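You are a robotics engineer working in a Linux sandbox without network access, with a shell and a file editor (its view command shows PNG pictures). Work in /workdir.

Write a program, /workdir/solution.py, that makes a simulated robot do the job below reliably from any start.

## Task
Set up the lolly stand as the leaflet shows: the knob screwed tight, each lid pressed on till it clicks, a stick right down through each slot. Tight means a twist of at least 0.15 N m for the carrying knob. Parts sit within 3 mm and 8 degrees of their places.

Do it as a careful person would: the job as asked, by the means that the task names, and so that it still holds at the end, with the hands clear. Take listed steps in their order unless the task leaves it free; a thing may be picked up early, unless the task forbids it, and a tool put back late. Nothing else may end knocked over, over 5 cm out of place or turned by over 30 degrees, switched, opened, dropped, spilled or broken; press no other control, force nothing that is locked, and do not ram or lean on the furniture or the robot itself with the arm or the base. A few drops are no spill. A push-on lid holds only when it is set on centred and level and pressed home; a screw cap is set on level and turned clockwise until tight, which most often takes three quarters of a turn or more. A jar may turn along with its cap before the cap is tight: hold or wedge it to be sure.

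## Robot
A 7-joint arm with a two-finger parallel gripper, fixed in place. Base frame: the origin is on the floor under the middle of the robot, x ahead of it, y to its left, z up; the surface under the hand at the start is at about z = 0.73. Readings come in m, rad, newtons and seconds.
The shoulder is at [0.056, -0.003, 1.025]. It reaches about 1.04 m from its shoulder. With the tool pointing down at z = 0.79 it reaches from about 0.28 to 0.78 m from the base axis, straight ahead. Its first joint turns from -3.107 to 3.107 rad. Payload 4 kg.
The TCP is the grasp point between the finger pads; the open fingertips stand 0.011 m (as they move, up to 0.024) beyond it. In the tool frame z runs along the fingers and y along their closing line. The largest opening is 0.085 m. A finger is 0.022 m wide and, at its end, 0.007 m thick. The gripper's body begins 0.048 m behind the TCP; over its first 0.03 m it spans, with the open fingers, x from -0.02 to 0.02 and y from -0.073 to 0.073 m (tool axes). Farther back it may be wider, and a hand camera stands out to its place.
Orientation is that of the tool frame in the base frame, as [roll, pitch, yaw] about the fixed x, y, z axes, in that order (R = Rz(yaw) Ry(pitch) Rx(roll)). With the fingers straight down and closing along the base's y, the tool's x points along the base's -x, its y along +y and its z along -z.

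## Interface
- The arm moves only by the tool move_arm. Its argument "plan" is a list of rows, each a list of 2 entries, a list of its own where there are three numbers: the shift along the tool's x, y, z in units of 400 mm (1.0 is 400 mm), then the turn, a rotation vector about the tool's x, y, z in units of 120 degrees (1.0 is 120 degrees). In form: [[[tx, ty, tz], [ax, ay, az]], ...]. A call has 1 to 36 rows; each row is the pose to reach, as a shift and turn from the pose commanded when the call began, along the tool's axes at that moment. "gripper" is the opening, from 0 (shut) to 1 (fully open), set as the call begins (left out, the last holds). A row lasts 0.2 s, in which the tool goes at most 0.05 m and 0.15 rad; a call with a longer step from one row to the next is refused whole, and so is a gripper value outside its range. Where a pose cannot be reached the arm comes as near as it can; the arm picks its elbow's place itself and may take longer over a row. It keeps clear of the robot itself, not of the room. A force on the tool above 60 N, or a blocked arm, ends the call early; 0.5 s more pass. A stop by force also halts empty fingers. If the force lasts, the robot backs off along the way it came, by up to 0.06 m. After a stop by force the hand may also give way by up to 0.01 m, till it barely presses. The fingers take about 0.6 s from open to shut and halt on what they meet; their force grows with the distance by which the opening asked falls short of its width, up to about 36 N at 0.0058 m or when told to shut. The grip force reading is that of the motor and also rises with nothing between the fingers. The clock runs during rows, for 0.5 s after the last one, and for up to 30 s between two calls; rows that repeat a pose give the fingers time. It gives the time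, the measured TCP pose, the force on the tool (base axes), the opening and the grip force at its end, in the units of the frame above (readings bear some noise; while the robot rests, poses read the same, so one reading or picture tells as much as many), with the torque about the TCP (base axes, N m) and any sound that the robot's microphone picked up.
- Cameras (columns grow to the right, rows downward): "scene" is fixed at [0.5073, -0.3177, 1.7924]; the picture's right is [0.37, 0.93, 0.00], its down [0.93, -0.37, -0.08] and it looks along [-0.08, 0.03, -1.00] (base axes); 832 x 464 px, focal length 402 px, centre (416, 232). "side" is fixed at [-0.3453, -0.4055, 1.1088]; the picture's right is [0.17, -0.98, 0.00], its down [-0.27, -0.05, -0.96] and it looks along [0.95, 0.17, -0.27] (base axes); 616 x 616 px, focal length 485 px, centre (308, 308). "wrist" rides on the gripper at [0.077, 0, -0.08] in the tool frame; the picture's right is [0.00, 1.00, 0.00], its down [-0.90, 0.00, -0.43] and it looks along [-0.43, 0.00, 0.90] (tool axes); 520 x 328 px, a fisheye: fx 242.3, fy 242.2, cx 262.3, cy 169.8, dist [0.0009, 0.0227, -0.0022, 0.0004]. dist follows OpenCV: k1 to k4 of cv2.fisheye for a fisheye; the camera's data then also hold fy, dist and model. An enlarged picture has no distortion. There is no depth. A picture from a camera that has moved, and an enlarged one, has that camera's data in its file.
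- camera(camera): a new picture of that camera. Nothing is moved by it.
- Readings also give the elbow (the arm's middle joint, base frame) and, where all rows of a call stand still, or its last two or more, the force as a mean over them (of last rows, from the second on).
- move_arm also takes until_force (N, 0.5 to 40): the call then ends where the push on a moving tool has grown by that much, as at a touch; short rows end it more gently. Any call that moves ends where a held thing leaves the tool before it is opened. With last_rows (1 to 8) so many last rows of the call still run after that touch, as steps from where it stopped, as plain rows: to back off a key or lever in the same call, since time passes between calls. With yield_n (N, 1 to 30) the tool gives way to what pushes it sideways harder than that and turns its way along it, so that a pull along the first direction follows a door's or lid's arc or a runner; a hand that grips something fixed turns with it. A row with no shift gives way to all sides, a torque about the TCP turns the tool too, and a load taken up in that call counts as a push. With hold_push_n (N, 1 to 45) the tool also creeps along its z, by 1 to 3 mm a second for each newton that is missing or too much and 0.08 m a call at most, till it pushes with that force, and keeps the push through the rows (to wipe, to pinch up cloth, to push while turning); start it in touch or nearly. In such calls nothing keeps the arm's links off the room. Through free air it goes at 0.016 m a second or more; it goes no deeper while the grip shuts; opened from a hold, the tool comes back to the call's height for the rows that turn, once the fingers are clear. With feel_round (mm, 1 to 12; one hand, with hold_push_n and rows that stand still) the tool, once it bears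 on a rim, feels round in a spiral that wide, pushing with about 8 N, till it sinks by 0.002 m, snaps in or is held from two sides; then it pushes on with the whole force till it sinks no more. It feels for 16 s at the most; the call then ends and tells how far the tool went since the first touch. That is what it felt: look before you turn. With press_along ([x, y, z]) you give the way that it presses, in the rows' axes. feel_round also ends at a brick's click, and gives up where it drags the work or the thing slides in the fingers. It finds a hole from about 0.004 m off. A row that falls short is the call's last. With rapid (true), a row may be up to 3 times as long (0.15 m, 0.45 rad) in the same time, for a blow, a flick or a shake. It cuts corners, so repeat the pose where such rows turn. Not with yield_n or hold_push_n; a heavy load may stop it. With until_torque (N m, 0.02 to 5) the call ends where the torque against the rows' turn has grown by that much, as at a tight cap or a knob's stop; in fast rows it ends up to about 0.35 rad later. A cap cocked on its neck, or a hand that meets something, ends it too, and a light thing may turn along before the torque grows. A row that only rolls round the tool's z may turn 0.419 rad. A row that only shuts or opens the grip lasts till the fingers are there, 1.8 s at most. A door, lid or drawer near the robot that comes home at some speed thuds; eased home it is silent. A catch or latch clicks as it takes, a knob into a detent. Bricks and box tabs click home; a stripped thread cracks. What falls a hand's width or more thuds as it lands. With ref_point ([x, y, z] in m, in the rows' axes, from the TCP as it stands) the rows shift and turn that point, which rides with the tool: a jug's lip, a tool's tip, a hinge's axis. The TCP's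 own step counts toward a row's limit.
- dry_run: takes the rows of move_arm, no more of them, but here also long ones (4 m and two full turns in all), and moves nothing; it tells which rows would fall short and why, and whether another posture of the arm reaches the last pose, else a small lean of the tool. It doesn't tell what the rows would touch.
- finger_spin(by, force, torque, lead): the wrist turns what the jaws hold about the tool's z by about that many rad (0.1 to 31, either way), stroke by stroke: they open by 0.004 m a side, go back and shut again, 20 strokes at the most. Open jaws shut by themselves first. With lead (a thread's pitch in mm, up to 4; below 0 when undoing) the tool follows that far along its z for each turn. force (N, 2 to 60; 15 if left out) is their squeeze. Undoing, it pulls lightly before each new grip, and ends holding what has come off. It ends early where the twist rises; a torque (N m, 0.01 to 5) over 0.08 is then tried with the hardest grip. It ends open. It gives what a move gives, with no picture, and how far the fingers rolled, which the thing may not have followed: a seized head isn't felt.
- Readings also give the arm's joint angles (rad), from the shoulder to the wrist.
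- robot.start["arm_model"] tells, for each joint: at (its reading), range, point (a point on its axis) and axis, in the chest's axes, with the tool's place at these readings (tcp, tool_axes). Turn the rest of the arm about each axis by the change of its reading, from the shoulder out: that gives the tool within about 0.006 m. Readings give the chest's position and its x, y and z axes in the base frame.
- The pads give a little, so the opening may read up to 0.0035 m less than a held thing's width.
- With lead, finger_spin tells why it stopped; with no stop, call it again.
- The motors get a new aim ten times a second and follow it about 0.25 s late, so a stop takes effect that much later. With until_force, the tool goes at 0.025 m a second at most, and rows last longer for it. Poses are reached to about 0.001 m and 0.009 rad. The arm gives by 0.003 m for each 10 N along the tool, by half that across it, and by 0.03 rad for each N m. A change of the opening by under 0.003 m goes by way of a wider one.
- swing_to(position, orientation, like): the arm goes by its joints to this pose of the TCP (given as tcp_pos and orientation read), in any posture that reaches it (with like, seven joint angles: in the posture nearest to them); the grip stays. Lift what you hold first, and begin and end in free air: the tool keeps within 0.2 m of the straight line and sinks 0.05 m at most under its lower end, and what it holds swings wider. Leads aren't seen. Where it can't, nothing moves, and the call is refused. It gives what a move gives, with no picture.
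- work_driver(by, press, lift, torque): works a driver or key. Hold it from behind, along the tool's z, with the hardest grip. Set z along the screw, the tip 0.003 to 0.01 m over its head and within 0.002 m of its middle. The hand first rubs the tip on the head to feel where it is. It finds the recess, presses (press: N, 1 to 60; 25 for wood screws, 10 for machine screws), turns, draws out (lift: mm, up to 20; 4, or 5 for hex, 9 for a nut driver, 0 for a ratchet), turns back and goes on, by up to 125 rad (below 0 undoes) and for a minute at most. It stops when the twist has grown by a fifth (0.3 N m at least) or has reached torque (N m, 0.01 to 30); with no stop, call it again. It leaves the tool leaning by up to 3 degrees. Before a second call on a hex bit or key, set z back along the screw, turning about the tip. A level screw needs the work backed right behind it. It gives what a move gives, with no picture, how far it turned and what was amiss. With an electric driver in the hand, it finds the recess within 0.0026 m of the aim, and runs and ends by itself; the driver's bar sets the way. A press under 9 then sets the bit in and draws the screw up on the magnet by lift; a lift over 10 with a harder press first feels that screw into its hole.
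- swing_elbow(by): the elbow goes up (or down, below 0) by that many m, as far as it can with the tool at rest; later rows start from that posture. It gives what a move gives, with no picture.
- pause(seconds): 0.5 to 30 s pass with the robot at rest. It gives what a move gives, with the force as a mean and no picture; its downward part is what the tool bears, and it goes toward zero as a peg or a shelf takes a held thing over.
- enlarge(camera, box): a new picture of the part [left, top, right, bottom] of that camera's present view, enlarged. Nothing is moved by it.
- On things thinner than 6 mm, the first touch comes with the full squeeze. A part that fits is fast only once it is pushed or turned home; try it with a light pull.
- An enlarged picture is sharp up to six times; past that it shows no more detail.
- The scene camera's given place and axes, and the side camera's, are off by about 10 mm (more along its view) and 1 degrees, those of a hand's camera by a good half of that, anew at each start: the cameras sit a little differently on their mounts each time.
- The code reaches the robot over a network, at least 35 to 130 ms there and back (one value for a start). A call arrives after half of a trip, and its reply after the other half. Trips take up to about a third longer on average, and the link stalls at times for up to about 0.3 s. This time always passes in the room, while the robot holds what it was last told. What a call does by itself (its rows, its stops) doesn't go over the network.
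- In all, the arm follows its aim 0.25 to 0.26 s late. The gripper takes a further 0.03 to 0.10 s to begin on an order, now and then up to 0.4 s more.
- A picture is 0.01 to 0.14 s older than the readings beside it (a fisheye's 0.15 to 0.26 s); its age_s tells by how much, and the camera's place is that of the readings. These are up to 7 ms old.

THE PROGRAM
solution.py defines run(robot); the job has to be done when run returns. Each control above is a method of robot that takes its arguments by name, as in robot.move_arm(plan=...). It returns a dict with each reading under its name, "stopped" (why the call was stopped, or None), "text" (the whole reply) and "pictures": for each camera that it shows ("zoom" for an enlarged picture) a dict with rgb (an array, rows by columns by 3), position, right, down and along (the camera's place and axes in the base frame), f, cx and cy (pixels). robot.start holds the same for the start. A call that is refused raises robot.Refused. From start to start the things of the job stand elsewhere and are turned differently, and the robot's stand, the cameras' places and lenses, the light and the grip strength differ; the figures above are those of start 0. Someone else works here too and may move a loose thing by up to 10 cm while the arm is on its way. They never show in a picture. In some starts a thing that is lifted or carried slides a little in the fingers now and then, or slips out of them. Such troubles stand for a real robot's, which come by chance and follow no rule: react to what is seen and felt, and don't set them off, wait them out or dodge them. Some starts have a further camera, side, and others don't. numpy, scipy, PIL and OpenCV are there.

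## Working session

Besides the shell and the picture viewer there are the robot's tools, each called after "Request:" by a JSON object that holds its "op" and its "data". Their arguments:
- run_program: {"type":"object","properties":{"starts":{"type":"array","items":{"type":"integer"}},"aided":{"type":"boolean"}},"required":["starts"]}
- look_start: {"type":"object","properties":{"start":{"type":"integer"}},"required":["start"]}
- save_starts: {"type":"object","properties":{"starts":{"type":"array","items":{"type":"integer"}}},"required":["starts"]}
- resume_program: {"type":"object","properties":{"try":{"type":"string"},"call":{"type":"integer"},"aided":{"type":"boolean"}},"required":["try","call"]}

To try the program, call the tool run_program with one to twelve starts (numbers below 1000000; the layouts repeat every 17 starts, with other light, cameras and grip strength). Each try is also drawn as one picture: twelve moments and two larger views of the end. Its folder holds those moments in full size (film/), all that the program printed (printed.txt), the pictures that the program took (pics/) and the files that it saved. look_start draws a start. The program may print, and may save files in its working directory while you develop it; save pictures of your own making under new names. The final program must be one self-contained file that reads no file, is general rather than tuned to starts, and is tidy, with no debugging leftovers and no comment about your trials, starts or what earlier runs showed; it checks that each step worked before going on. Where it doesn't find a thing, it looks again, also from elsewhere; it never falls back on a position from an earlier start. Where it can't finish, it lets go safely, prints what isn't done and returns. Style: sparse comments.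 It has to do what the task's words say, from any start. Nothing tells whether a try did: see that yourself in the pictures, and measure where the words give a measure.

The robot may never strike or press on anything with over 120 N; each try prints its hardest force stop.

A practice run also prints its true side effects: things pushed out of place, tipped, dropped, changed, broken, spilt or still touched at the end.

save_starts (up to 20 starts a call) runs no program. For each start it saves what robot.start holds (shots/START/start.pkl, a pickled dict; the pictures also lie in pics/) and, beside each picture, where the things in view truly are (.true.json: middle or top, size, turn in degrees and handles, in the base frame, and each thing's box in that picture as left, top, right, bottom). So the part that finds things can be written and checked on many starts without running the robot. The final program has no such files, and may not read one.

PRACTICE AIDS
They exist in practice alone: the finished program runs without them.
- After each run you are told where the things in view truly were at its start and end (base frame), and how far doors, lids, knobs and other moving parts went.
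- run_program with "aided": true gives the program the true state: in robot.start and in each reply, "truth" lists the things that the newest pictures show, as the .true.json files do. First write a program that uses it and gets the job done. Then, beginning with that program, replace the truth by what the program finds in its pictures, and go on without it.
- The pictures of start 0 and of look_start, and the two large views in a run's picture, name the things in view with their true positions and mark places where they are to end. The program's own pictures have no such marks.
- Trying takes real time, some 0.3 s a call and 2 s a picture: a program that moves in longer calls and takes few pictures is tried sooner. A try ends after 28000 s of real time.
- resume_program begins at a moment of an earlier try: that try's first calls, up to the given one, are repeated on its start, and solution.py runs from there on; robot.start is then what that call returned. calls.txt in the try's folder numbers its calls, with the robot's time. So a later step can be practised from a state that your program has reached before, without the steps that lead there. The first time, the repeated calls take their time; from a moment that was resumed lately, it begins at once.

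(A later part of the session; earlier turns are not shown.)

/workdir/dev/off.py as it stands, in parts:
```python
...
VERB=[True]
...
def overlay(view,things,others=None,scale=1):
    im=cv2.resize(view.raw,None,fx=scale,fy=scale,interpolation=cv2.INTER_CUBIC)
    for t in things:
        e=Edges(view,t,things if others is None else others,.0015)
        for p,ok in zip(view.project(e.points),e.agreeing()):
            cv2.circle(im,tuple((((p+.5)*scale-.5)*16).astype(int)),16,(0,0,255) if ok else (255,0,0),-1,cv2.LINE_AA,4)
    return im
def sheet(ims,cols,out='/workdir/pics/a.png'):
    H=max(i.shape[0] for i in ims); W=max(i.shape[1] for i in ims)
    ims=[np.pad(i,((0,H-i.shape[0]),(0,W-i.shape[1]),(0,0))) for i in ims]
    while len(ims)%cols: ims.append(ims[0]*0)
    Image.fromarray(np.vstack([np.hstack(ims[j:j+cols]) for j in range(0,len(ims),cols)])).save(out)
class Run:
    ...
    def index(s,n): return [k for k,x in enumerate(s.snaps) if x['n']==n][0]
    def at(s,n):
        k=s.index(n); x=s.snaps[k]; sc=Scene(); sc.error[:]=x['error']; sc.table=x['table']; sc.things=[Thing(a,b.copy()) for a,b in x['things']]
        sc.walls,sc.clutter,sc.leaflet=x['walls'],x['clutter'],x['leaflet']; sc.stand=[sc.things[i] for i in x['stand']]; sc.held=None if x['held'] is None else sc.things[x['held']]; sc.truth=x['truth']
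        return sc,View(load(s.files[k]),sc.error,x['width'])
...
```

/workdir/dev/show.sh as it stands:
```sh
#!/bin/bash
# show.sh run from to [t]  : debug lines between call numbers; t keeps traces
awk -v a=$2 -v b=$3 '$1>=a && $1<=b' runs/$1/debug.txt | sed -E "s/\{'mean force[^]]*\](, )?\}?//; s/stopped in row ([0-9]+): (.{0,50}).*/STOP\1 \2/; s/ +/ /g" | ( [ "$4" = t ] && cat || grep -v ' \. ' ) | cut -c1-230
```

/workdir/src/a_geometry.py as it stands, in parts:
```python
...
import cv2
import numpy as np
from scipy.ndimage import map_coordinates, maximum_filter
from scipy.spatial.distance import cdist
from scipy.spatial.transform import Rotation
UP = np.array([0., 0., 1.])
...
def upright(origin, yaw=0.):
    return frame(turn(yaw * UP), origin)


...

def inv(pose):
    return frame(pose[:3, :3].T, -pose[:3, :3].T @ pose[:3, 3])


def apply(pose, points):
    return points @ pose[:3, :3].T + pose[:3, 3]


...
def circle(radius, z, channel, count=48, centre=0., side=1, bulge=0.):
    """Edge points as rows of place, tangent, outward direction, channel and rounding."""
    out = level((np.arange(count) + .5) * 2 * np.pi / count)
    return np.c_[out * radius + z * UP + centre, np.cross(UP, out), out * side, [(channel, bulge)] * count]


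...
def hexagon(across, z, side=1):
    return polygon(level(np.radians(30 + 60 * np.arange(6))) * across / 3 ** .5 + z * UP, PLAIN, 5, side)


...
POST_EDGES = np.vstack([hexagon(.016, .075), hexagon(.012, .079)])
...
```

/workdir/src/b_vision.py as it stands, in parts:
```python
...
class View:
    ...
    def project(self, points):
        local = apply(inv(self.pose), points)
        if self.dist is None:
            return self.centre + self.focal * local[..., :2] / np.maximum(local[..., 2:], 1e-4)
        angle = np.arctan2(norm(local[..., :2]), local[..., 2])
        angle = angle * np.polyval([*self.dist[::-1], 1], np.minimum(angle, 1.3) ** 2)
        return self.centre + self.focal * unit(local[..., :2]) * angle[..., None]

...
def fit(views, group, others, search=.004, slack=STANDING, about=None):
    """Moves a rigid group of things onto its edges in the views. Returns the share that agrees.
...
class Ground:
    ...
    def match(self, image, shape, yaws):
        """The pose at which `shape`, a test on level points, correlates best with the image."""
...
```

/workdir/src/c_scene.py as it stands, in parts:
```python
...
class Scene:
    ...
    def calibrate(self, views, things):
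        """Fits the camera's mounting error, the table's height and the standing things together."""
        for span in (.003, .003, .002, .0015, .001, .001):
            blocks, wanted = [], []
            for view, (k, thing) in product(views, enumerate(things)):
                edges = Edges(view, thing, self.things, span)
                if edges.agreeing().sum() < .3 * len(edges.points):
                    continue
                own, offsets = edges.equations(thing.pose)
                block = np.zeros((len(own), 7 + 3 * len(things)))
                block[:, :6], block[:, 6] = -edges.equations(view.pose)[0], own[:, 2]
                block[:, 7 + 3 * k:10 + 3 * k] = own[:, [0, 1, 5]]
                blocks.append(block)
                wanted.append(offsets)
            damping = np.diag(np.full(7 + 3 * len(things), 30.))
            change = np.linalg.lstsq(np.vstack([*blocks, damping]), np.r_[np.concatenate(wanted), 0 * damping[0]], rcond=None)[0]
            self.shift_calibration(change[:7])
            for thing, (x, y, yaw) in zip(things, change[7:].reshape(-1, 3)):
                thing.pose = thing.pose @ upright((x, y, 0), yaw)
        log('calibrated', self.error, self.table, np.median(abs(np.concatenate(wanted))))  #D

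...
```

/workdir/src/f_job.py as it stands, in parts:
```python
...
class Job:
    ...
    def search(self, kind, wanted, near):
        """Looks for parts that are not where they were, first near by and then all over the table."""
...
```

```bash
cd /workdir && f(){ dev/show.sh 014_start$1 $2 $3 $4| sed -E 's/ j \[[^]]*\]//' | cut -c1-150; echo; }; f 44 45 62; f 41 45 52; f 34 30 62; f 40 30 70
```

```text
 45 83.3 in hand knob share 0.88 shift [ 0.6 -0.1 -1. ] turn [ 0. 0.1 -0. ]
 45 83.3 vs truth knob [-1.2 1.2 2.2] yaw tilt 0.3 0
 45 83.3 vs truth knob [-0.7 1.3 3.2] yaw tilt 0.3 0
 45 83.3 stand share 0.88 shift [0.1 0.5 0. ] turn [-0. 0. 0.1]
 45 83.3 vs truth base [-0.8 1.3 1.6] yaw -2.5 tilt 0.0 0
 47 86.5 touch True [-0.6097 2.2279 6.6289]
 47 86.5 SETBACK the knob has not gone down into its seat
 48 87.6 seat costs [0.0409]
 50 89.2 in hand knob share 0.86 shift [ 0.6 -0.1 -1.1] turn [ 0. -0. -0.]
 50 89.2 vs truth knob [-0.4 0.2 1.6] yaw tilt 0.3 1
 50 89.2 vs truth knob [0.1 0.3 2.7] yaw tilt 0.3 1
 50 89.2 stand share 0.88 shift [ 1.2 -1.2 -0. ] turn [-0. -0. -0.]
 50 89.2 vs truth base [0.5 0.1 1.6] yaw -2.6 tilt 0.0 0
 52 92.5 touch True [-0.352 0.7057 5.8292]
 52 92.5 SETBACK the knob has not gone down into its seat
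 53 93.7 seat costs [0.0409]
 55 95.3 in hand knob share 0.86 shift [ 0.5 -0.1 0.8] turn [ 0. 0.2 -0. ]
 55 95.3 vs truth knob [-1.1 -0.1 3.1] yaw tilt 0.3 0
 55 95.3 vs truth knob [-0.8 0.1 2.3] yaw tilt 0.4 0
 55 95.3 stand share 0.89 shift [-0.9 0.7 -0. ] turn [-0. -0. 0.]
 55 95.3 vs truth base [-0.4 0.7 1.6] yaw -2.5 tilt 0.0 0
 57 98.5 touch True [-0.06 0.2415 7.8296]
 57 98.5 SETBACK the knob has not gone down into its seat
 58 99.7 seat costs [0.0409]
 60 101.3 in hand knob share 0.87 shift [ 0.3 -0.2 0.8] turn [ 0. 0. -0.]
 60 101.3 vs truth knob [-0.8 0.2 3.5] yaw tilt 0.4 1
 60 101.3 vs truth knob [-0.5 0.4 2.7] yaw tilt 0.4 1
 60 101.3 stand share 0.87 shift [-0.6 0.8 -0. ] turn [-0. -0. -0.]
 60 101.3 vs truth base [-0. 0.5 1.6] yaw -2.6 tilt 0.0 0
 62 104.7 touch True [-0.1813 -0.4088 1.0308]

 45 80.9 in hand knob share 0.94 shift [ 0.7 0.2 -1.4] turn [-0. -0.5 -0. ]
 45 80.9 vs truth knob [-0.2 -0.8 0.4] yaw tilt 0.2 0
 45 80.9 vs truth knob [ 0.8 -0.8 1.8] yaw tilt 0.6 0
 45 80.9 stand share 0.88 shift [ 0. -0.2 0. ] turn [-0. 0. 0.]
 45 80.9 vs truth base [-0.1 -0.4 0.5] yaw 3.1 tilt 0.0 0
 47 84.5 touch True [1.0492 2.0617 5.7065]
 47 84.5 SETBACK the knob has not gone down into its seat
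 48 85.8 seat costs [0.134]
 50 87.4 in hand knob share 0.94 shift [ 0.1 0.2 -1.1] turn [-0. -0.9 -0. ]
 50 87.4 vs truth knob [-0.3 -0.5 1.3] yaw tilt 0.2 1
 50 87.4 vs truth knob [ 0.2 -0.6 2.4] yaw tilt 0.7 1
 50 87.4 stand share 0.86 shift [-0.4 0.4 0. ] turn [-0. 0. 0.]
 50 87.4 vs truth base [-0.4 -0.1 0.5] yaw 3.1 tilt 0.0 0
 52 91.1 touch True [ 0.108 0.698 -0.2942]

 32 64.8 in hand holder share 0.90 shift [-0.2 0. 0.8] turn [ 0. -0.1 -0. ]
 32 64.8 vs truth holder [ 0.1 -0.2 1.7] yaw -0.3 tilt 0.4 0
 32 64.8 vs truth holder [ 0.1 -0.3 0.9] yaw -0.3 tilt 0.4 0
 32 64.8 stand share 0.79 shift [-0.4 0.5 -0. ] turn [-0. -0. -0.]
 32 64.8 vs truth base [-0.5 0.7 0.9] yaw -3.6 tilt 0.0 0
 34 68.8 touch True [ 2.744 1.1602 24.3403]
 36 73.9 touch again True [ 3.044 0.3602 23.0403]
 36 73.9 SETBACK the holder has not gone down into its seat
 37 75.3 seat costs [0.1138]
 39 76.9 in hand holder share 0.92 shift [-1.4 0. 0.2] turn [-0. -4. -0.]
 39 76.9 vs truth holder [ 0.7 -1.2 1.5] yaw -0.4 tilt 0.3 4
 39 76.9 vs truth holder [ 0.4 -0.9 0.8] yaw -0.3 tilt 4.1 4
 39 76.9 SLID
 39 76.9 stand share 0.90 shift [ 0. -0.2 -0. ] turn [ 0. 0. -0.]
 39 76.9 vs truth base [-0.5 0.4 0.9] yaw -3.6 tilt 0.0 0
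 41 81.9 touch True [0.683 0.1181 3.6046]
 44 84.7 seated holder share 0.87 shift [ 0. -0.3 -0. ] turn [0. 0. 0.3]
 44 84.7 vs truth holder [-0.4 0.1 0.6] yaw -0.2 tilt 0.0 0
 46 86.8 holder score 0.3878
 46 86.8 stand share 0.9241
 46 86.8 vs truth base [0.1 0.2 0.9] yaw -3.9 tilt 0.0 0
 46 86.8 vs truth holder [0.1 0.2 0.6] yaw -0.4 tilt 0.0 0
 46 86.8 grip knob [ 0.5242 -0.1625 0.7311] tilt 0 heading -0.3927 cost 0.0905 0.0491
 48 89.9 located knob share 0.94 shift [ 0.2 -0.4 0. ] turn [ 0. -0. 0.]
 48 89.9 vs truth knob [ 0.4 -0.9 1.1] yaw tilt 0.0 0
 51 92.9 located knob share 0.92 shift [ 0. -0. 0.] turn [ 0. -0. -0.]
 51 92.9 vs truth knob [ 0.5 -0.9 1.1] yaw tilt 0.0 0
 52 94.6 gripped 0.0317
 52 94.6 seat costs [0.0407]
 54 97.9 in hand knob share 0.87 shift [-0.1 -0.2 0.1] turn [ 0.1 0.2 -0. ]
 54 97.9 vs truth knob [-0.4 -1.3 1.6] yaw tilt 0.3 0
 54 97.9 vs truth knob [-0.4 -1. 1.5] yaw tilt 0.1 0
 54 97.9 stand share 0.81 shift [-0.2 -0.1 -0. ] turn [-0. 0. 0.1]
 54 97.9 vs truth base [-0. 0.1 0.9] yaw -3.8 tilt 0.0 0
 56 101.2 touch True [ 4.4694 -0.6465 10.3334]
 56 101.2 SETBACK the knob has not gone down into its seat
 57 102.4 seat costs [0.0407]
 59 104.0 in hand knob share 0.87 shift [-0.5 -0.2 -0.1] turn [ 0.1 -0.5 -0. ]
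 59 104.0 vs truth knob [-0.4 -0.6 0.5] yaw tilt 0.2 1
 59 104.0 vs truth knob [-0.5 -0.3 0.6] yaw tilt 0.5 1
 59 104.0 stand share 0.82 shift [ 0.2 -0.1 -0. ] turn [-0. 0. 0.]
 59 104.0 vs truth base [0.1 0.1 0.9] yaw -3.8 tilt 0.0 0
 61 107.5 touch True [ 1.1781 -0.4948 2.9347]

 31 63.3 in hand holder share 0.90 shift [-0.5 -0.4 1.6] turn [ 0.1 -0. 0. ]
 31 63.3 vs truth holder [-0.2 -0.4 1.6] yaw -0.2 tilt 0.2 0
 31 63.3 vs truth holder [ 0.3 -0.2 -0.1] yaw -0.2 tilt 0.2 0
 31 63.3 stand share 0.76 shift [ 0.4 -0.4 -0. ] turn [-0. -0. -0.]
 31 63.3 vs truth base [-0.3 -0.4 -0. ] yaw 3.7 tilt 0.0 0
 33 67.4 touch True [ 3.2423 2.4863 22.3219]
 35 72.5 touch again True [ 1.2423 1.1863 20.2219]
 35 72.5 SETBACK the holder has not gone down into its seat
 36 73.9 seat costs [0.179]
 38 75.5 in hand holder share 0.86 shift [-2. -0.4 2.6] turn [ 0.2 -0.3 -0.2]
 38 75.5 vs truth holder [ 0.3 -1.2 7.2] yaw -1.1 tilt 0.1 1
 38 75.5 vs truth holder [ 0.4 -0.8 4. ] yaw -0.9 tilt 0.2 1
 38 75.5 SLID
 38 75.5 stand share 0.88 shift [ 0. -0. -0.] turn [-0. -0. -0.]
 38 75.5 vs truth base [-0.3 -0.5 -0. ] yaw 3.7 tilt 0.0 0
 40 79.5 touch True [-0.2533 0.0517 21.1183]
 42 85.4 touch again True [-1.2533 0.0517 4.1183]
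 42 85.4 SETBACK the holder has not gone down into its seat
 43 86.8 seat costs [0.1721]
 45 88.5 in hand holder share 0.86 shift [-3. -0.1 2.7] turn [ 0.1 -0.3 -0.2]
 45 88.5 vs truth holder [1.1 0. 3.6] yaw -0.3 tilt 0.1 1
 45 88.5 vs truth holder [ 0.3 0.3 -0.4] yaw -0.1 tilt 0.4 1
 45 88.5 SLID
 45 88.5 stand share 0.77 shift [-2.1 -0.6 -0. ] turn [-0. -0. -0.]
 45 88.5 vs truth base [-0.4 -0.1 -0. ] yaw 3.7 tilt 0.0 0
 47 92.7 touch True [ 1.0424 0.6335 17.6072]
 49 98.6 touch again True [0.3424 0.3335 0.0072]
 52 101.4 seated holder share 0.86 shift [ 0.3 -0.5 -0. ] turn [-0. 0. 0.5]
 52 101.4 vs truth holder [-0.1 -0.7 -0.3] yaw 0.2 tilt 0.0 0
 54 104.4 holder score 0.334
 54 104.4 stand share 0.918
 54 104.4 vs truth base [-0.5 -0.3 -0. ] yaw 4.9 tilt 0.0 0
 54 104.4 vs truth holder [-0.5 -0.3 -0.3] yaw 0.2 tilt 0.0 0
 54 104.4 grip knob [0.3713 0.3469 0.7302] tilt 0 heading 0.2618 cost 0.1529 0.0931
 56 107.8 located knob share 0.95 shift [0.2 0.6 0. ] turn [0. 0. 0.]
 56 107.8 vs truth knob [-0.5 -0.5 0.2] yaw tilt 0.0 0
 59 110.7 located knob share 0.85 shift [-0.2 0.2 0. ] turn [ 0. -0. -0.]
 59 110.7 vs truth knob [-0.7 -0.3 0.2] yaw tilt 0.0 0
 60 112.4 gripped 0.0315
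 60 112.4 seat costs [0.0666]
 62 115.8 in hand knob share 0.87 shift [ 0.7 -0.3 3.2] turn [ 0.1 -0.3 0. ]
 62 115.8 vs truth knob [-0.7 -0.7 4.5] yaw tilt 0.3 0
 62 115.8 vs truth knob [-0.1 -0. 1.3] yaw tilt 0.5 0
 62 115.8 SLID
 62 115.8 stand share 0.82 shift [ 0.2 -0.1 -0. ] turn [0. 0. 0.1]
 62 115.8 vs truth base [-0.3 -0.5 -0. ] yaw 5.0 tilt 0.0 0
 64 118.9 touch True [-2.8488 1.6243 7.5094]
 64 118.9 SETBACK the knob has not gone down into its seat
 65 120.1 seat costs [0.053]
 67 121.8 in hand knob share 0.90 shift [-0.3 -0.2 0.5] turn [ 0. 0.2 -0. ]
 67 121.8 vs truth knob [-0.4 -0.4 1.6] yaw tilt 0.1 0
 67 121.8 vs truth knob [-0.8 -0.6 1.1] yaw tilt 0.2 0
 67 121.8 stand share 0.92 shift [-0.2 0.1 -0. ] turn [0. 0. 0.]
 67 121.8 vs truth base [-0.6 -0.4 -0. ] yaw 5.0 tilt 0.0 0
 69 125.5 touch True [-0.4205 0.2577 0.6096]
```

```bash
cd /workdir && f(){ dev/show.sh 014_start$1 $2 $3 $4| grep -E ' \. |touch' | sed -E 's/ j \[[^]]*\]//' | cut -c1-150; echo; }; f 34 31 36 t; f 34 53 61 t;  f 40 30 35 t; f 40 61 69 t; f 44 44 62 t
```

```text
 31 64.8 . elbow [ 0.0538 0.0826 -0.017 ] [ 0.5926 -0.3562 0.8898] d [-1.5 -0.9 2.5] F [-0.1, 0.6, -0.7] M 0.03 w 0.0338 {'out of reach, approached as
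 33 66.6 . 5 {} [ 0.5958 -0.3534 0.867 ] d [2.1 1.4 3.7] F [0.3, -0.2, -0.3] M 0.0 w 0.0338 
 34 68.8 . 14 {'until_force': 4} [ 0.5964 -0.3536 0.8446] d [ 2.7 1.2 29.3] F [1.0, 0.5, -0.3] M 0.01 w 0.0338 STOP8 the force on the tool changed by 
 34 68.8 touch True [ 2.744 1.1602 24.3403]
 35 72.8 . 17 {} [ 0.5959 -0.3543 0.8427] d [-0.5 -0.7 0.1] F [-2.2, -0.7, 0.7] M -0.02 w 0.0338 
 36 73.9 . 8 {'until_force': 4} [ 0.5967 -0.3544 0.8433] d [ 3. 0.4 28. ] F [-1.1, -1.8, 0.3] M -0.01 w 0.0338 STOP3 the force on the tool changed by 
 36 73.9 touch again True [ 3.044 0.3602 23.0403]

 53 97.9 . 13 {} [ 0.5984 -0.3595 0.9153] d [ 0.4 0.2 -0.5] F [0.1, 0.1, 0.0] M 0.01 w 0.0317 
 55 99.8 . 5 {} [ 0.6011 -0.3601 0.8954] d [ 3.3 -0.3 3.6] F [0.7, -0.4, 0.2] M -0.03 w 0.0317 
 56 101.2 . 6 {'until_force': 4} [ 0.6023 -0.3604 0.8891] d [ 4.5 -0.6 15.3] F [0.0, 0.7, 0.0] M 0.0 w 0.0317 STOP4 the force on the tool changed by a
 56 101.2 touch True [ 4.4694 -0.6465 10.3334]
 57 102.4 . 3 {} [ 0.602 -0.3611 0.9158] d [-0.3 -0.7 -0.3] F [0.3, 0.3, -0.2] M 0.01 w 0.0317 
 58 104.0 . 5 {} [ 0.5969 -0.3602 0.9157] d [-0.9 -0.4 -0.1] F [0.3, -0.1, 0.1] M -0.04 w 0.0317 
 60 105.9 . 5 {} [ 0.5988 -0.36 0.896 ] d [ 0.8 -0.2 4.2] F [0.0, 0.1, -0.3] M 0.02 w 0.0317 
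 61 107.5 . 6 {'until_force': 4} [ 0.5992 -0.3603 0.8817] d [ 1.2 -0.5 7.9] F [-0.3, -0.7, 0.4] M 0.0 w 0.0317 STOP5 the force on the tool changed by 
 61 107.5 touch True [ 1.1781 -0.4948 2.9347]

 30 63.3 . 16 {} [0.6162 0.3275 0.8814] d [-2.7 -1.7 -0.2] F [-0.1, -0.7, 0.6] M 0.03 w 0.033 
 32 65.2 . 5 {} [0.6206 0.3304 0.8576] d [1.3 1.6 0. ] F [-0.5, -0.4, -0.1] M -0.01 w 0.033 
 33 67.4 . 14 {'until_force': 4} [0.6225 0.3313 0.8369] d [ 3.2 2.5 27.3] F [-0.3, -0.2, -0.2] M -0.01 w 0.033 STOP8 the force on the tool changed by 
 33 67.4 touch True [ 3.2423 2.4863 22.3219]
 34 71.4 . 17 {} [0.6206 0.33 0.8348] d [-1.9 -1.3 -0.1] F [-1.9, 0.5, -0.4] M -0.01 w 0.033 
 35 72.5 . 8 {'until_force': 4} [0.6205 0.33 0.8348] d [ 1.2 1.2 25.2] F [-0.5, -0.7, 1.0] M 0.0 w 0.033 STOP3 the force on the tool changed by as muc
 35 72.5 touch again True [ 1.2423 1.1863 20.2219]

 61 115.8 . 14 {} [0.6288 0.324 0.9139] d [ 2.9 -1.8 -2.2] F [0.1, -0.2, -0.5] M 0.02 w 0.0315 
 63 117.5 . 4 {} [0.6231 0.3253 0.896 ] d [-2.1 0.3 0.7] F [-0.6, 0.3, -0.4] M 0.04 w 0.0315 
 64 118.9 . 6 {'until_force': 4} [0.6224 0.3266 0.8898] d [-2.8 1.6 12.5] F [-0.4, 0.3, 0.9] M 0.0 w 0.0315 STOP4 the force on the tool changed by as 
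 64 118.9 touch True [-2.8488 1.6243 7.5094]
 65 120.1 . 3 {} [0.6228 0.3278 0.9152] d [ 0.4 1.2 -1.6] F [0.9, -0.3, 0.7] M -0.02 w 0.0315 
 66 121.8 . 5 {} [0.625 0.3253 0.9189] d [-0.2 0.3 -0.4] F [0.2, 0.0, 0.3] M -0.01 w 0.0315 
 68 123.6 . 5 {} [0.6252 0.3252 0.8963] d [0.2 0.2 1. ] F [-0.3, 0.1, -0.1] M 0.02 w 0.0315 
 69 125.5 . 6 {'until_force': 4} [0.6246 0.3253 0.8829] d [-0.4 0.3 5.6] F [0.0, 1.1, -0.3] M 0.01 w 0.0315 STOP6 the force on the tool changed by as 
 69 125.5 touch True [-0.4205 0.2577 0.6096]

 44 83.3 . 12 {} [0.6651 0.0223 0.9171] d [-0.3 -3.4 0.6] F [-0.5, -0.4, -0.4] M 0.01 w 0.0317 
 46 85.1 . 5 {} [0.6643 0.0281 0.8938] d [-1.2 1.9 1.3] F [-0.3, -0.2, -0.1] M 0.01 w 0.0317 
 47 86.5 . 6 {'until_force': 4} [0.6649 0.0284 0.8861] d [-0.6 2.2 11.6] F [-0.8, -0.7, 0.9] M -0.04 w 0.0317 STOP4 the force on the tool changed by a
 47 86.5 touch True [-0.6097 2.2279 6.6289]
 48 87.6 . 3 {} [0.6661 0.0259 0.913 ] d [ 1.2 -2.5 -0.1] F [0.8, 0.0, 0.0] M 0.0 w 0.0317 
 49 89.2 . 5 {} [0.6658 0.0238 0.9166] d [ 0.3 -2.4 0.1] F [0.5, 0.4, -0.4] M -0.01 w 0.0317 
 51 91.0 . 5 {} [0.6666 0.026 0.8941] d [-0.2 1. 1.6] F [-0.8, -0.6, 0.0] M 0.0 w 0.0317 
 52 92.5 . 6 {'until_force': 4} [0.6664 0.0257 0.8853] d [-0.4 0.7 10.8] F [-2.3, -0.8, -0.6] M 0.01 w 0.0317 STOP5 the force on the tool changed by a
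 52 92.5 touch True [-0.352 0.7057 5.8292]
 53 93.7 . 3 {} [0.6663 0.026 0.9133] d [-0.1 0.3 1. ] F [-0.7, -0.1, 0.0] M 0.02 w 0.0317 
 54 95.3 . 5 {} [0.6662 0.0256 0.9178] d [-0.6 0.6 1.3] F [-0.5, 0.2, 0.1] M 0.01 w 0.0317 
 56 97.1 . 5 {} [0.6668 0.0264 0.8929] d [0.9 0.7 0.4] F [0.2, 0.3, -0.3] M 0.0 w 0.0317 
 57 98.5 . 6 {'until_force': 4} [0.6658 0.0259 0.8873] d [-0.1 0.2 12.8] F [-1.0, -0.6, 1.7] M 0.0 w 0.0317 STOP4 the force on the tool changed by as 
 57 98.5 touch True [-0.06 0.2415 7.8296]
 58 99.7 . 3 {} [0.6663 0.0239 0.9125] d [ 0.5 -2. -1.8] F [-0.2, 0.1, 0.3] M -0.01 w 0.0317 
 59 101.3 . 5 {} [0.667 0.0246 0.9145] d [ 1.1 -1.1 -2. ] F [-0.4, -0.7, -0.4] M 0.0 w 0.0317 
 61 103.1 . 5 {} [0.6656 0.0268 0.893 ] d [0.3 0.4 0.5] F [-0.2, -0.4, -0.1] M -0.04 w 0.0317 
 62 104.7 . 6 {'until_force': 4} [0.6651 0.026 0.8805] d [-0.2 -0.4 6. ] F [0.5, 0.3, 0.6] M 0.0 w 0.0317 STOP5 the force on the tool changed by as mu
 62 104.7 touch True [-0.1813 -0.4088 1.0308]
```

```bash
cd /workdir && cat > dev/t13.py <<'E'
import re,glob,numpy as np
np.set_printoptions(precision=2,suppress=True)
rows=[]
for d in sorted(glob.glob('runs/014_*')):
    calls={int(l.split()[0]):l.split()[3] for l in open(d+'/calls.txt') if l.split()[0].isdigit()}
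    seq={}
    for l in open(d+'/debug.txt'):
        m=re.match(r' *(\d+) +([\d.]+) +\. (\S+) (.*?) d \[([^]]*)\]',l)
        if m: seq[int(m[1])]=dict(t=float(m[2]),rows=m[3],opt=m[4],d=np.array(m[5].split(),float),stop='stopped' in l or 'spin' in l,push='push' in l)
    ks=sorted(seq); since=None; hist=[]
    for k in range(ks[0],ks[-1]+1):
        if k not in seq: hist.append(('look',None)); continue
        e=seq[k]; hist.append(('stop' if e['stop'] else 'push' if e['push'] else 'grip' if "'gripper'" in e['opt'] and e['rows']=='4' else 'feel' if 'until' in e['opt'] else 'still' if e['rows']=='1' else 'elbow' if e['rows']=='elbow' else 'move',e['d']))
    rows.append(hist)
def pat(*p):
    out=[]
    for h in rows:
        for i in range(len(h)-len(p)+1):
            if all(h[i+j][0] in p[j].split('|') for j in range(len(p))): out.append([h[i+j][1][:2] for j in range(len(p)) if h[i+j][1] is not None])
    a=np.array(out); a=a.transpose(1,0,2).reshape(a.shape[1],-1)
    print(p,len(out),'sd',a.std(1)); print(np.corrcoef(a))
pat('stop','grip','move','look','move')
pat('move','look','move','stop')
pat('move','look','feel','still','look','grip','move')
pat('stop','grip','move','look','move','look','feel')
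E
python dev/t13.py
```

```text
('stop', 'grip', 'move', 'look', 'move') 206 sd [0.86 0.28 0.93 1.32]
[[ 1.    0.09  0.05  0.14]
 [ 0.09  1.    0.35 -0.1 ]
 [ 0.05  0.35  1.   -0.5 ]
 [ 0.14 -0.1  -0.5   1.  ]]
('move', 'look', 'move', 'stop') 229 sd [1.3  0.94 0.96]
[[ 1.   -0.44 -0.45]
 [-0.44  1.    0.76]
 [-0.45  0.76  1.  ]]
('move', 'look', 'feel', 'still', 'look', 'grip', 'move') 199 sd [1.37 0.94 0.94 0.46 1.36]
[[ 1.   -0.24 -0.23  0.22  0.08]
 [-0.24  1.    0.99  0.32 -0.06]
 [-0.23  0.99  1.    0.34 -0.06]
 [ 0.22  0.32  0.34  1.    0.26]
 [ 0.08 -0.06 -0.06  0.26  1.  ]]
('stop', 'grip', 'move', 'look', 'move', 'look', 'feel') 115 sd [0.95 0.26 0.95 1.35 0.98]
[[ 1.    0.14  0.07  0.23  0.1 ]
 [ 0.14  1.    0.3  -0.13  0.01]
 [ 0.07  0.3   1.   -0.56 -0.14]
 [ 0.23 -0.13 -0.56  1.   -0.28]
 [ 0.1   0.01 -0.14 -0.28  1.  ]]
```

```bash
cd /workdir && f(){ dev/show.sh 014_start$1 $2 $3 $4| sed -E 's/ j \[[^]]*\]//' | cut -c1-150; echo; }; for s in 36:313 37:248 40:299 41:309 43:304 45:314; do n=${s#*:}; f ${s%:*} $((n-2)) $((n+1)) | grep -v "seat costs\|stand share\|SETB"; done; f 44 299 351 | grep -v "stand share"; f 40 308 320 t
```

```text
311 742.3 in hand stick share 0.71 shift [4.7 0.1 0.5] turn [-0. 2.4 -0. ]
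311 742.3 vs truth stick [0.2 0.1 1.2] yaw -0.1 tilt 0.4 0
311 742.3 vs truth stick [ 2.6 -0.2 1.2] yaw -0.1 tilt 2.3 0
311 742.3 host lid share 0.86 shift [0. 0.8 0. ] turn [ 0. 0. -0.]
311 742.3 vs truth lid [-0.1 -0.4 0.4] yaw -0.9 tilt 0.0 0
313 746.9 touch True [-0.4711 1.3594 81.2086]

246 611.6 in hand stick share 0.96 shift [-2.8 0.1 -0.4] turn [-0. -2. -0.]
246 611.6 vs truth stick [-1. -0.9 0.8] yaw -0.4 tilt 0.2 0
246 611.6 vs truth stick [-1.6 -1.4 0.8] yaw -0.4 tilt 1.9 0
246 611.6 host lid share 0.79 shift [-0.3 0.1 0. ] turn [ 0. 0. -0.]
246 611.6 vs truth lid [ 0.3 -0.3 0.4] yaw -1.4 tilt 0.1 0
248 615.9 touch True [ 0.3276 0.0895 79.4482]

297 718.2 in hand stick share 0.94 shift [-1. -0. -0.1] turn [ 0. -1.1 -0. ]
297 718.2 vs truth stick [-0.5 -0.4 0.5] yaw -0.2 tilt 0.2 0
297 718.2 vs truth stick [-0.4 -0.3 0.5] yaw -0.2 tilt 1.0 0
297 718.2 host lid share 0.78 shift [-0.3 0.2 0. ] turn [-0. 0. -0.]
297 718.2 vs truth lid [-0.9 0.4 0.2] yaw -0.4 tilt 2.6 0
299 722.8 touch True [ 2.3809 1.9332 80.8846]

307 734.7 in hand stick share 0.64 shift [4.9 0. 0.9] turn [-0. 2.8 -0. ]
307 734.7 vs truth stick [-0.8 -0.9 1.1] yaw -0.5 tilt 0.2 1
307 734.7 vs truth stick [1.2 0.1 1.3] yaw -0.5 tilt 2.9 1
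307 734.7 host lid share 0.87 shift [-0.2 -0.2 0. ] turn [-0. 0. 0.]
309 739.7 touch True [ 0.7023 -0.0276 80.8105]

302 694.7 in hand stick share 1.00 shift [ 1.5 0.3 -0.4] turn [-0.1 0.5 -0. ]
302 694.7 vs truth stick [-0.2 -0.5 0.4] yaw 0.1 tilt 0.2 0
302 694.7 vs truth stick [ 0.8 -0.2 0.8] yaw 0.1 tilt 0.6 0
302 694.7 host lid share 0.82 shift [0.1 0. 0. ] turn [0. 0. 0.]
304 699.3 touch True [ 2.0125 1.8197 79.2462]

312 731.0 in hand stick share 0.94 shift [ 5.4 0.1 -0. ] turn [-0. 3.2 -0. ]
312 731.0 vs truth stick [0.6 0.4 0.4] yaw -0.5 tilt 0.1 0
312 731.0 vs truth stick [2.9 0.4 0.4] yaw -0.5 tilt 3.2 0
312 731.0 host lid share 0.88 shift [0. 0.3 0. ] turn [ 0. 0. -0.]
314 735.5 touch True [-1.0277 -0.9692 81.3648]

299 715.7 located stick share 0.49 shift [ 0. -0.1 -0. ] turn [-0. 0. -0.1]
299 715.7 vs truth stick [-0.1 1.2 1.9] yaw 0.2 tilt 0.0 0
300 717.5 gripped 0.0021
300 717.5 seat costs [0.1255 0.2674 0.2404 0.1216]
302 721.0 in hand stick share 0.88 shift [-6.7 0.1 -1.4] turn [-0. -2.9 -0. ]
302 721.0 vs truth stick [-0.8 0.7 2.2] yaw -0.3 tilt 0.2 0
302 721.0 vs truth stick [-4.7 -0. 2.7] yaw -0.2 tilt 3.0 0
302 721.0 host lid share 0.83 shift [-0.9 -0.1 0. ] turn [0. 0. 0.]
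304 725.0 touch True [ 0.0059 -3.4741 82.8561]
304 725.0 SETBACK the stick has not gone down into its seat
305 726.5 seat costs [0.1284 0.278 0.2495 0.1292]
307 728.5 in hand stick share 0.84 shift [-6.5 0.1 -1.3] turn [-0. -2.7 -0. ]
307 728.5 vs truth stick [-0.5 1.5 1.3] yaw -0.5 tilt 0.1 0
307 728.5 vs truth stick [-4.3 0.4 1.8] yaw -0.5 tilt 2.8 0
307 728.5 host lid share 0.72 shift [1. 0.5 0. ] turn [-0. 0. -0.]
309 732.8 touch True [ 1.9484 0.1212 79.1937]
309 732.8 SETBACK the stick has not gone down into its seat
310 734.3 seat costs [0.1421 0.298 0.2661 0.1325]
312 736.3 in hand stick share 0.88 shift [-6.9 0.1 -1.4] turn [-0. -3. -0.]
312 736.3 vs truth stick [-1. 1.2 2.3] yaw -0.1 tilt 0.2 0
312 736.3 vs truth stick [-5. 0.4 2.8] yaw -0.1 tilt 2.8 0
312 736.3 host lid share 0.69 shift [-0.7 -0.2 -0. ] turn [-0. 0. -0.]
314 744.6 touch True [2.4268 0.1317 1.0263]
317 747.3 seated stick share 0.28 shift [ 8.5 1.5 -0. ] turn [0. 0. 3.1]
317 747.3 vs truth stick [ 6.1 1.6 -0.2] yaw 2.6 tilt 18.0 2
317 747.3 grip stick [ 0.7087 -0.2551 0.7399] tilt 0.12 heading -0.1187 cost 0.9377 0.2402
319 750.7 located stick share 0.46 shift [-0.5 -0.6 -0. ] turn [-0. 0. -0.]
319 750.7 vs truth stick [-0.8 1.3 1.9] yaw 0.2 tilt 0.0 0
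322 753.6 located stick share 0.53 shift [ 0. -0.3 -0. ] turn [-0. 0. -0.1]
322 753.6 vs truth stick [-0.8 1. 1.9] yaw 0.1 tilt 0.0 0
323 755.4 gripped 0.0021
323 755.4 seat costs [0.145 0.2991 0.3167]
325 759.0 in hand stick share 0.94 shift [-1.6 0.1 -0.2] turn [-0. -1.5 -0. ]
325 759.0 vs truth stick [-1.2 0.9 1.5] yaw -0.0 tilt 0.0 1
325 759.0 vs truth stick [-1.3 0.9 1.5] yaw -0.0 tilt 1.5 1
325 759.0 host lid share 0.00 shift [0. 0. 0.] turn [0. 0. 0.]
327 767.3 touch True [-0.6744 -2.6185 1.8293]
330 770.1 seated stick share 0.32 shift [ 5.2 -0.7 -0. ] turn [0. 0. 2.]
330 770.1 vs truth stick [ 4.1 2.2 -0.8] yaw 1.0 tilt 17.8 2
330 770.1 grip stick [ 0.712 -0.2242 0.7399] tilt 0.12 heading -0.12 cost 1.0561 0.405
332 772.9 located stick share 0.54 shift [-0.7 -0.1 -0. ] turn [0. 0. 0.1]
332 772.9 vs truth stick [-0.7 0.7 1.9] yaw 0.3 tilt 0.0 0
335 775.8 located stick share 0.56 shift [ 0.2 0.1 -0. ] turn [ 0. -0. 0.1]
335 775.8 vs truth stick [-0.5 0.7 1.9] yaw 0.3 tilt 0.0 0
336 777.5 gripped 0.0021
336 777.5 seat costs [0.3225 0.3763]
338 781.6 in hand stick share 0.84 shift [2.4 0.1 0.3] turn [-0. 0.8 -0. ]
338 781.6 vs truth stick [-0.5 0.7 2.3] yaw -0.4 tilt 0.2 1
338 781.6 vs truth stick [1.1 0.9 2.3] yaw -0.4 tilt 0.9 1
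338 781.6 host lid share 0.00 shift [-0. -0. 0.] turn [ 0. -0. -0.]
338 781.6 seat costs [0.5195 0.6282]
340 784.4 in hand stick share 0.86 shift [ 1.5 -0. -0.1] turn [-0. 0.3 -0. ]
340 784.4 vs truth stick [-0.3 0.8 1.9] yaw -0.4 tilt 0.2 1
340 784.4 vs truth stick [0.8 1. 2.2] yaw -0.4 tilt 0.5 1
340 784.4 host lid share 0.00 shift [0. 0. 0.] turn [-0. -0. -0.]
340 784.4 seat costs [1.9586 2.7778]
342 789.0 in hand stick share 0.68 shift [5.2 0.1 0.8] turn [-0. 2. -0.]
342 789.0 vs truth stick [-0.6 0. 1.9] yaw -0.2 tilt 0.2 1
342 789.0 vs truth stick [2.7 0.4 1.6] yaw -0.2 tilt 1.8 1
342 789.0 host lid share 0.00 shift [-0. -0. 0.] turn [0. 0. 0.]
344 794.4 touch True [ 0.2445 -1.4941 87.4841]
344 794.4 SETBACK the stick has not gone down into its seat
345 795.9 seat costs [inf inf]
349 805.5 SETBACK the stick cannot be set in as it is held
350 806.9 grip stick [ 0.7115 -0.2243 0.7399] tilt 0 heading 3.0252 cost inf inf
351 808.3 cpu 76.0382

308 741.5 . 15 {'gripper': 0.18823529411764706} [0.737 0.0863 0.8887] d [ 2.1 0.6 -0.6] F [-0.3, -0.3, 0.2] M 0.0 w 0.0162 
309 741.5 located stick share 0.38 shift [-0.5 -1.8 -0. ] turn [-0. 0. -0.1]
309 741.5 vs truth stick [0.3 0.6 0.2] yaw -0.3 tilt 0.0 1
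310 743.7 . 5 {'until_force': 5} [0.7344 0.0828 0.8592] d [-0. -1.1 -0.1] F [-0.8, 0.6, 0.7] M -0.02 w 0.0162 
311 744.5 . 1 {} [0.7345 0.0829 0.8596] d [ 0.1 -1. 0.3] F [-0.3, 0.2, 0.0] M 0.0 w 0.0162 
312 744.5 located stick share 0.34 shift [ 0.5 0.4 -0. ] turn [-0. 0. 0.1]
312 744.5 vs truth stick [0.8 1. 0.2] yaw -0.2 tilt 0.0 1
313 746.5 . 4 {'gripper': 0.0} [0.7345 0.0831 0.8595] d [-0.3 0.5 0.1] F [0.9, 0.6, 0.4] M -0.02 w 0.002 
313 746.5 gripped 0.002
313 746.5 seat costs [0.2018 inf inf]
314 748.4 . 12 {} [0.72 0.1189 0.9761] d [ 63.7 -155. -0.2] F [-0.7, 1.6, -0.9] M -0.01 w 0.0001 STOP7 the held thing left the tool; the commanded pos
314 748.4 SETBACK STOP7 the held thing left the tool; the commanded pose i
314 748.4 DROPPED [0.7222 0.1199 0.8549]
316 748.4 [('lolly stick', [0.595, 0.273, 0.799], 2), ('lolly stick', [0.564, 0.326, 0.799], 2), ('lolly stick', [0.593, 0.379, 0.799], 0), ('lolly st
317 749.8 . 3 {} [0.7205 0.1175 1.0166] d [ 1.9 -8.4 0.2] F [-0.2, -0.4, 0.6] M 0.0 w 0.0001 
317 749.8 grip stick [0.7322 0.0523 0.7382] tilt 0.12 heading -0.1428 cost 0.9797 0.3284
318 752.2 . 9 {'gripper': 0.18823529411764706} [0.7283 0.0452 0.8906] d [-2. -7.4 1.3] F [0.6, 0.5, -1.2] M 0.0 w 0.0161 
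319 752.2 located stick share 0.36 shift [-0.3 -1.3 -0. ] turn [-0. 0. -0.1]
319 752.2 vs truth stick [-0.1 0. 0.2] yaw -0.3 tilt 0.0 0
320 754.6 . 6 {'until_force': 5} [0.7316 0.051 0.8583] d [ 1.6 -0.3 -1. ] F [0.5, -0.6, 0.0] M 0.03 w 0.0161 
```

```bash
cd /workdir && sed -i 's/^def inv(pose):/def inv_old(pose):/' src/a_geometry.py && python - <<'E'
p='/workdir/src/a_geometry.py'; s=open(p).read()
a=s.index("def inv_old"); b=s.index("def apply(")
s=s[:a]+s[b:]
s=s.replace("import numpy as np\n","import numpy as np\nfrom numpy.linalg import inv\n")
open(p,'w').write(s)
E
cat > dev/t12.py <<'E'
exec(open('dev/off.py').read())
ims=[]
for s,n in ((35,81),(44,158),(40,139),(36,311),(44,302),(40,38)):
    sc,v=Run(f'014_start{s}').at(n); ims.append(cv2.resize(overlay(v,[sc.held],[]),(620,620))); print(v.raw.shape)
sheet(ims,3)
E
python dev/t12.py
```

```text
(520, 520, 3)
(520, 520, 3)
(520, 520, 3)
(520, 520, 3)
(520, 520, 3)
(520, 520, 3)
```

View /workdir/pics/a.png

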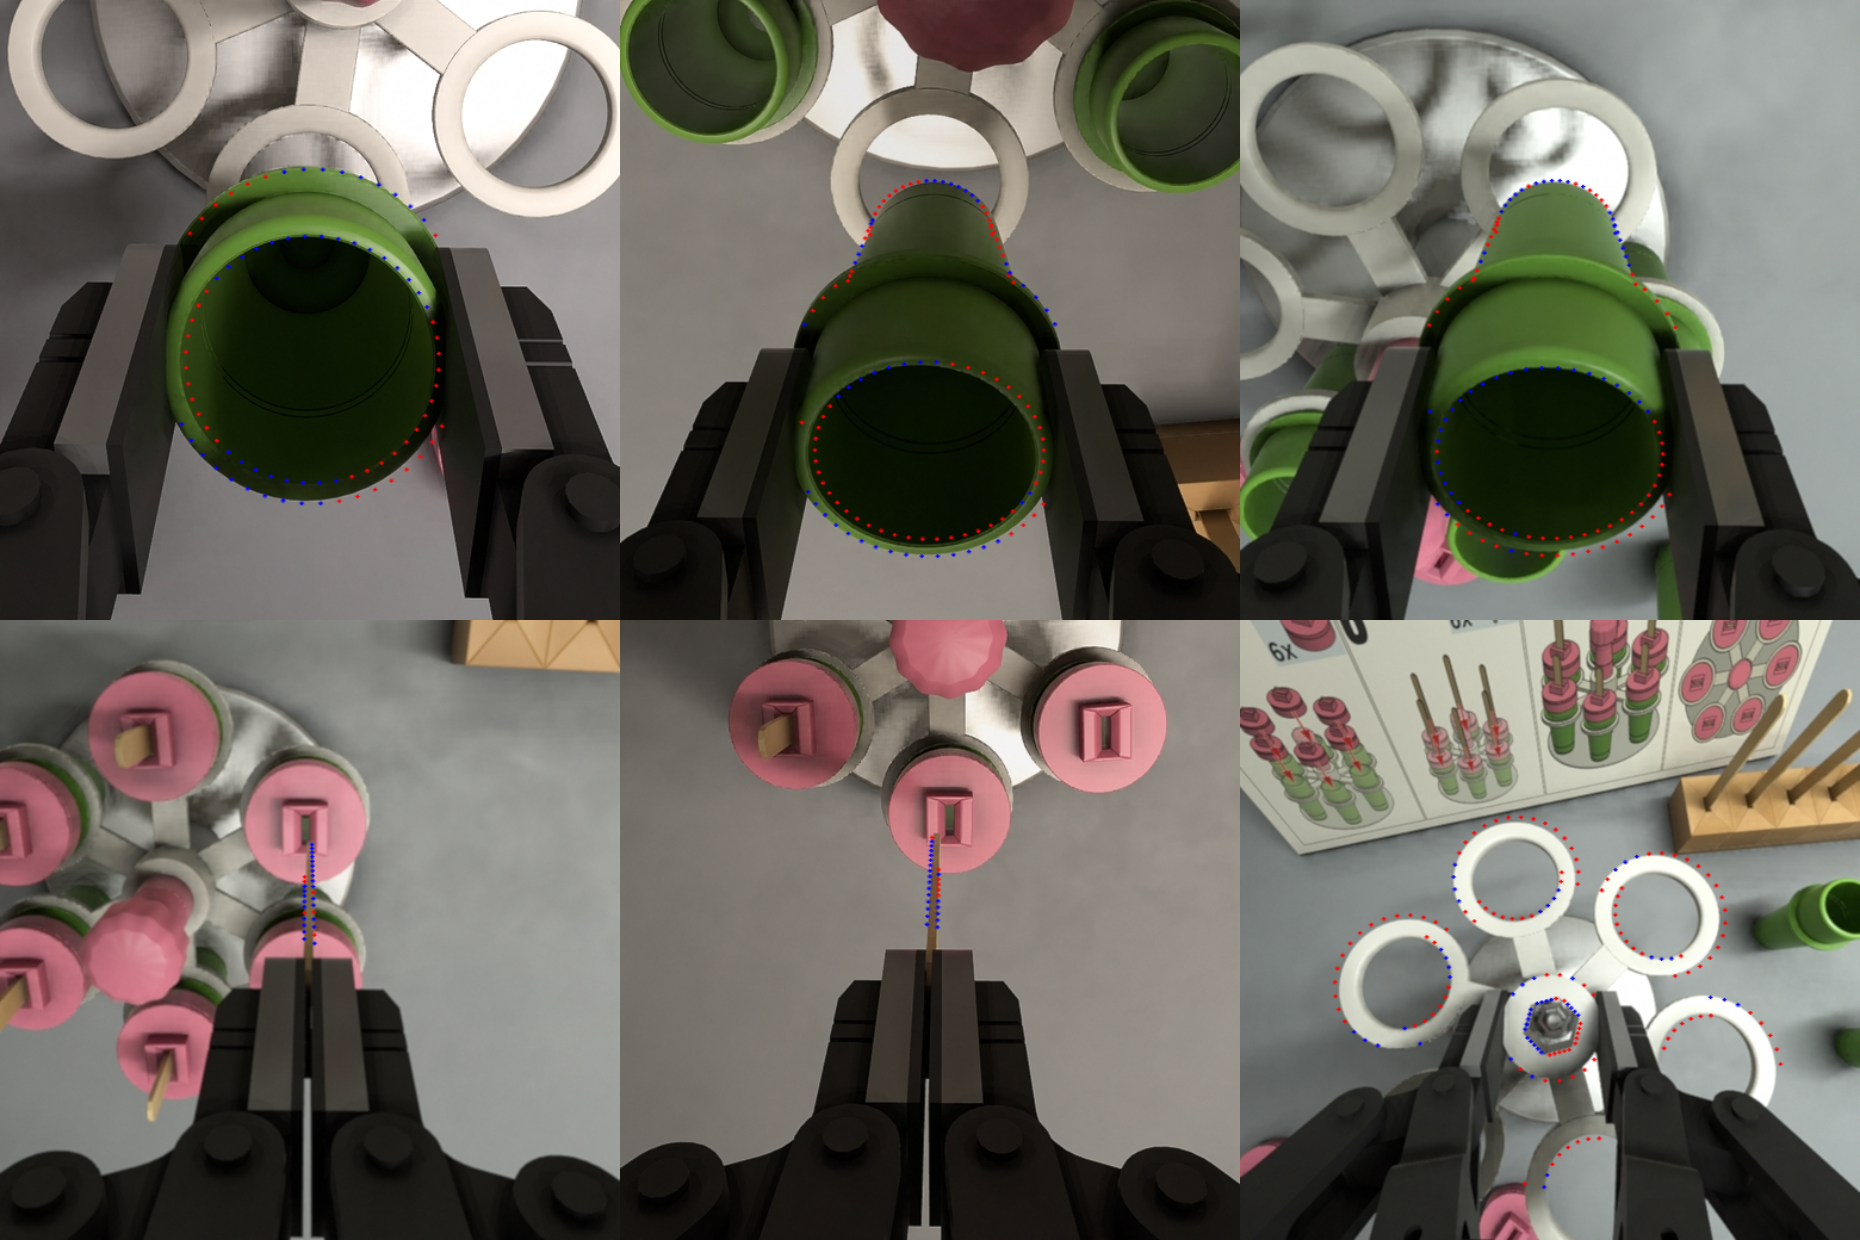

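```bash
cd /workdir && cat > dev/t14.py <<'E'
exec(open('dev/off.py').read())
VERB[0]=False
def lines(R,pat): return [int(l.split()[0]) for l in open(R.d+'/debug.txt') if re.search(pat,l)]
Y=np.array([.004,.002,.004,1e-3,.03,1e-3])
for s in range(34,46):
    R=Run(f'014_start{s}'); ncal=lines(R,'calibrated')[0]; near=lines(R,'located holder')[:2]
    sc,v=R.at(near[-1]); holder=[t for t in sc.things if t.kind=='holder'][0]
    old=sc.error.copy(); oldt=sc.table
    views=R.views(sc.error,0,R.index(ncal)+1)+[R.views(sc.error,R.index(n),R.index(n)+1)[0] for n in near]
    sc.things=[holder]; sc.calibrate(views,[holder])
    out=[]
    for err in (old,sc.error):
        ds=[]
        for n in lines(R,'in hand (mould|lid|knob)')[:9]:
            s2,v=R.at(n); s2.error[:]=err; p=s2.held; e=p.pose
            sh=fit([v],[p],[],.003,Y,v.tool); ds.append([*(p.origin-e[:3,3])@v.tool[:3,:3]*1e3,sh])
        out.append(np.round(np.median(ds,0),2))
    print(s,'derr',np.round((sc.error-old)*1e3,1),'table',round(oldt,4),round(sc.table,4),*out)
E
time python dev/t14.py
```

```text
34 derr [-0.4  0.1 -0.3  0.1  0.8  0.2] table 0.7311 0.7309 [-0.77 -0.27  0.5   0.7 ] [-0.67 -0.5   0.34  0.68]
35 derr [ 0.3  0.   0.1  0.1 -0.6 -0.5] table 0.729 0.7289 [ 0.03 -0.25 -0.3   0.65] [-0.04 -0.07 -0.29  0.66]
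36 derr [ 0.6  0.1  0.5  0.5 -1.4 -0.2] table 0.7304 0.7299 [-0.34 -0.02  0.34  0.68] [-0.72  0.32  1.5   0.72]
37 derr [ 0.1 -0.2 -0.1 -0.6 -0.1 -0.5] table 0.7304 0.7304 [-0.21 -0.12 -0.04  0.82] [-0.03 -0.07  0.16  0.79]
38 derr [ 0.1 -0.3 -0.1 -0.7 -0.1 -0.9] table 0.7308 0.7301 [-0.73 -0.6   1.    0.76] [-0.44 -0.51  0.79  0.75]
39 derr [-0.   0.9  0.4  2.1 -0.2  1.7] table 0.731 0.7308 [-0.24 -0.26  0.2   0.75] [-0.79 -0.35  0.35  0.75]
40 derr [ 0.1  0.   0.1  0.  -0.4  0.2] table 0.7302 0.7301 [ 0.23 -0.28 -0.36  0.67] [ 0.17 -0.21 -0.27  0.68]
41 derr [ 0.9  0.1  0.7  0.6 -2.1 -1.2] table 0.7308 0.7303 [ 0.37  0.19 -0.53  0.72] [-0.46  0.72  0.59  0.73]
42 derr [ 0.6  0.6  1.   1.7 -1.7  0.3] table 0.7308 0.7302 [-0.38 -0.04  0.05  0.76] [-1.04  0.37  0.93  0.74]
43 derr [-0.2  0.5 -0.   1.1  0.4  0.9] table 0.7306 0.7306 [ 0.08 -0.1  -0.15  0.76] [-0.21 -0.29 -0.72  0.74]
44 derr [ 0.4 -0.6  0.2 -1.3 -0.7 -1.8] table 0.7319 0.7315 [ 0.35 -0.21 -0.78  0.66] [ 0.58  0.07 -0.36  0.67]
45 derr [-0.2  0.9  0.1  2.1  0.4  1.4] table 0.7307 0.7306 [-0.67 -0.13  0.99  0.74] [-1.01 -0.33  0.64  0.72]
real	0m19.859s
user	0m25.697s
sys	0m0.251s
```

```bash
cd /workdir && cat > dev/t15.py <<'E'
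exec(open('dev/off.py').read())
VERB[0]=False
def lines(R,pat): return [int(l.split()[0]) for l in open(R.d+'/debug.txt') if re.search(pat,l)]
ims=[]
for s in range(34,46):
    R=Run(f'014_start{s}'); n=lines(R,' post ')[0]; sc,v=R.at(n); b=sc.stand[0]
    fit([v],[b],[],.003); ty=[t for t in sc.truth if 'base' in t['name']][0]['yaw']
    b.pose=upright(b.origin,np.radians(ty))
    im=cv2.resize(v.raw,None,fx=2,fy=2,interpolation=cv2.INTER_CUBIC)
    for p in v.project(apply(b.pose,np.vstack([POST_EDGES,hexagon(.016,.0565)])[:,:3])): cv2.circle(im,tuple((((p+.5)*2-.5)*16).astype(int)),20,(255,0,0),-1,cv2.LINE_AA,4)
    u,w=(v.project(b.origin+.072*UP)*2).astype(int); ims.append(im[max(w-230,0):w+230,max(u-230,0):u+230])
sheet(ims,4)
E
python dev/t15.py
```

```text
(no output)
```

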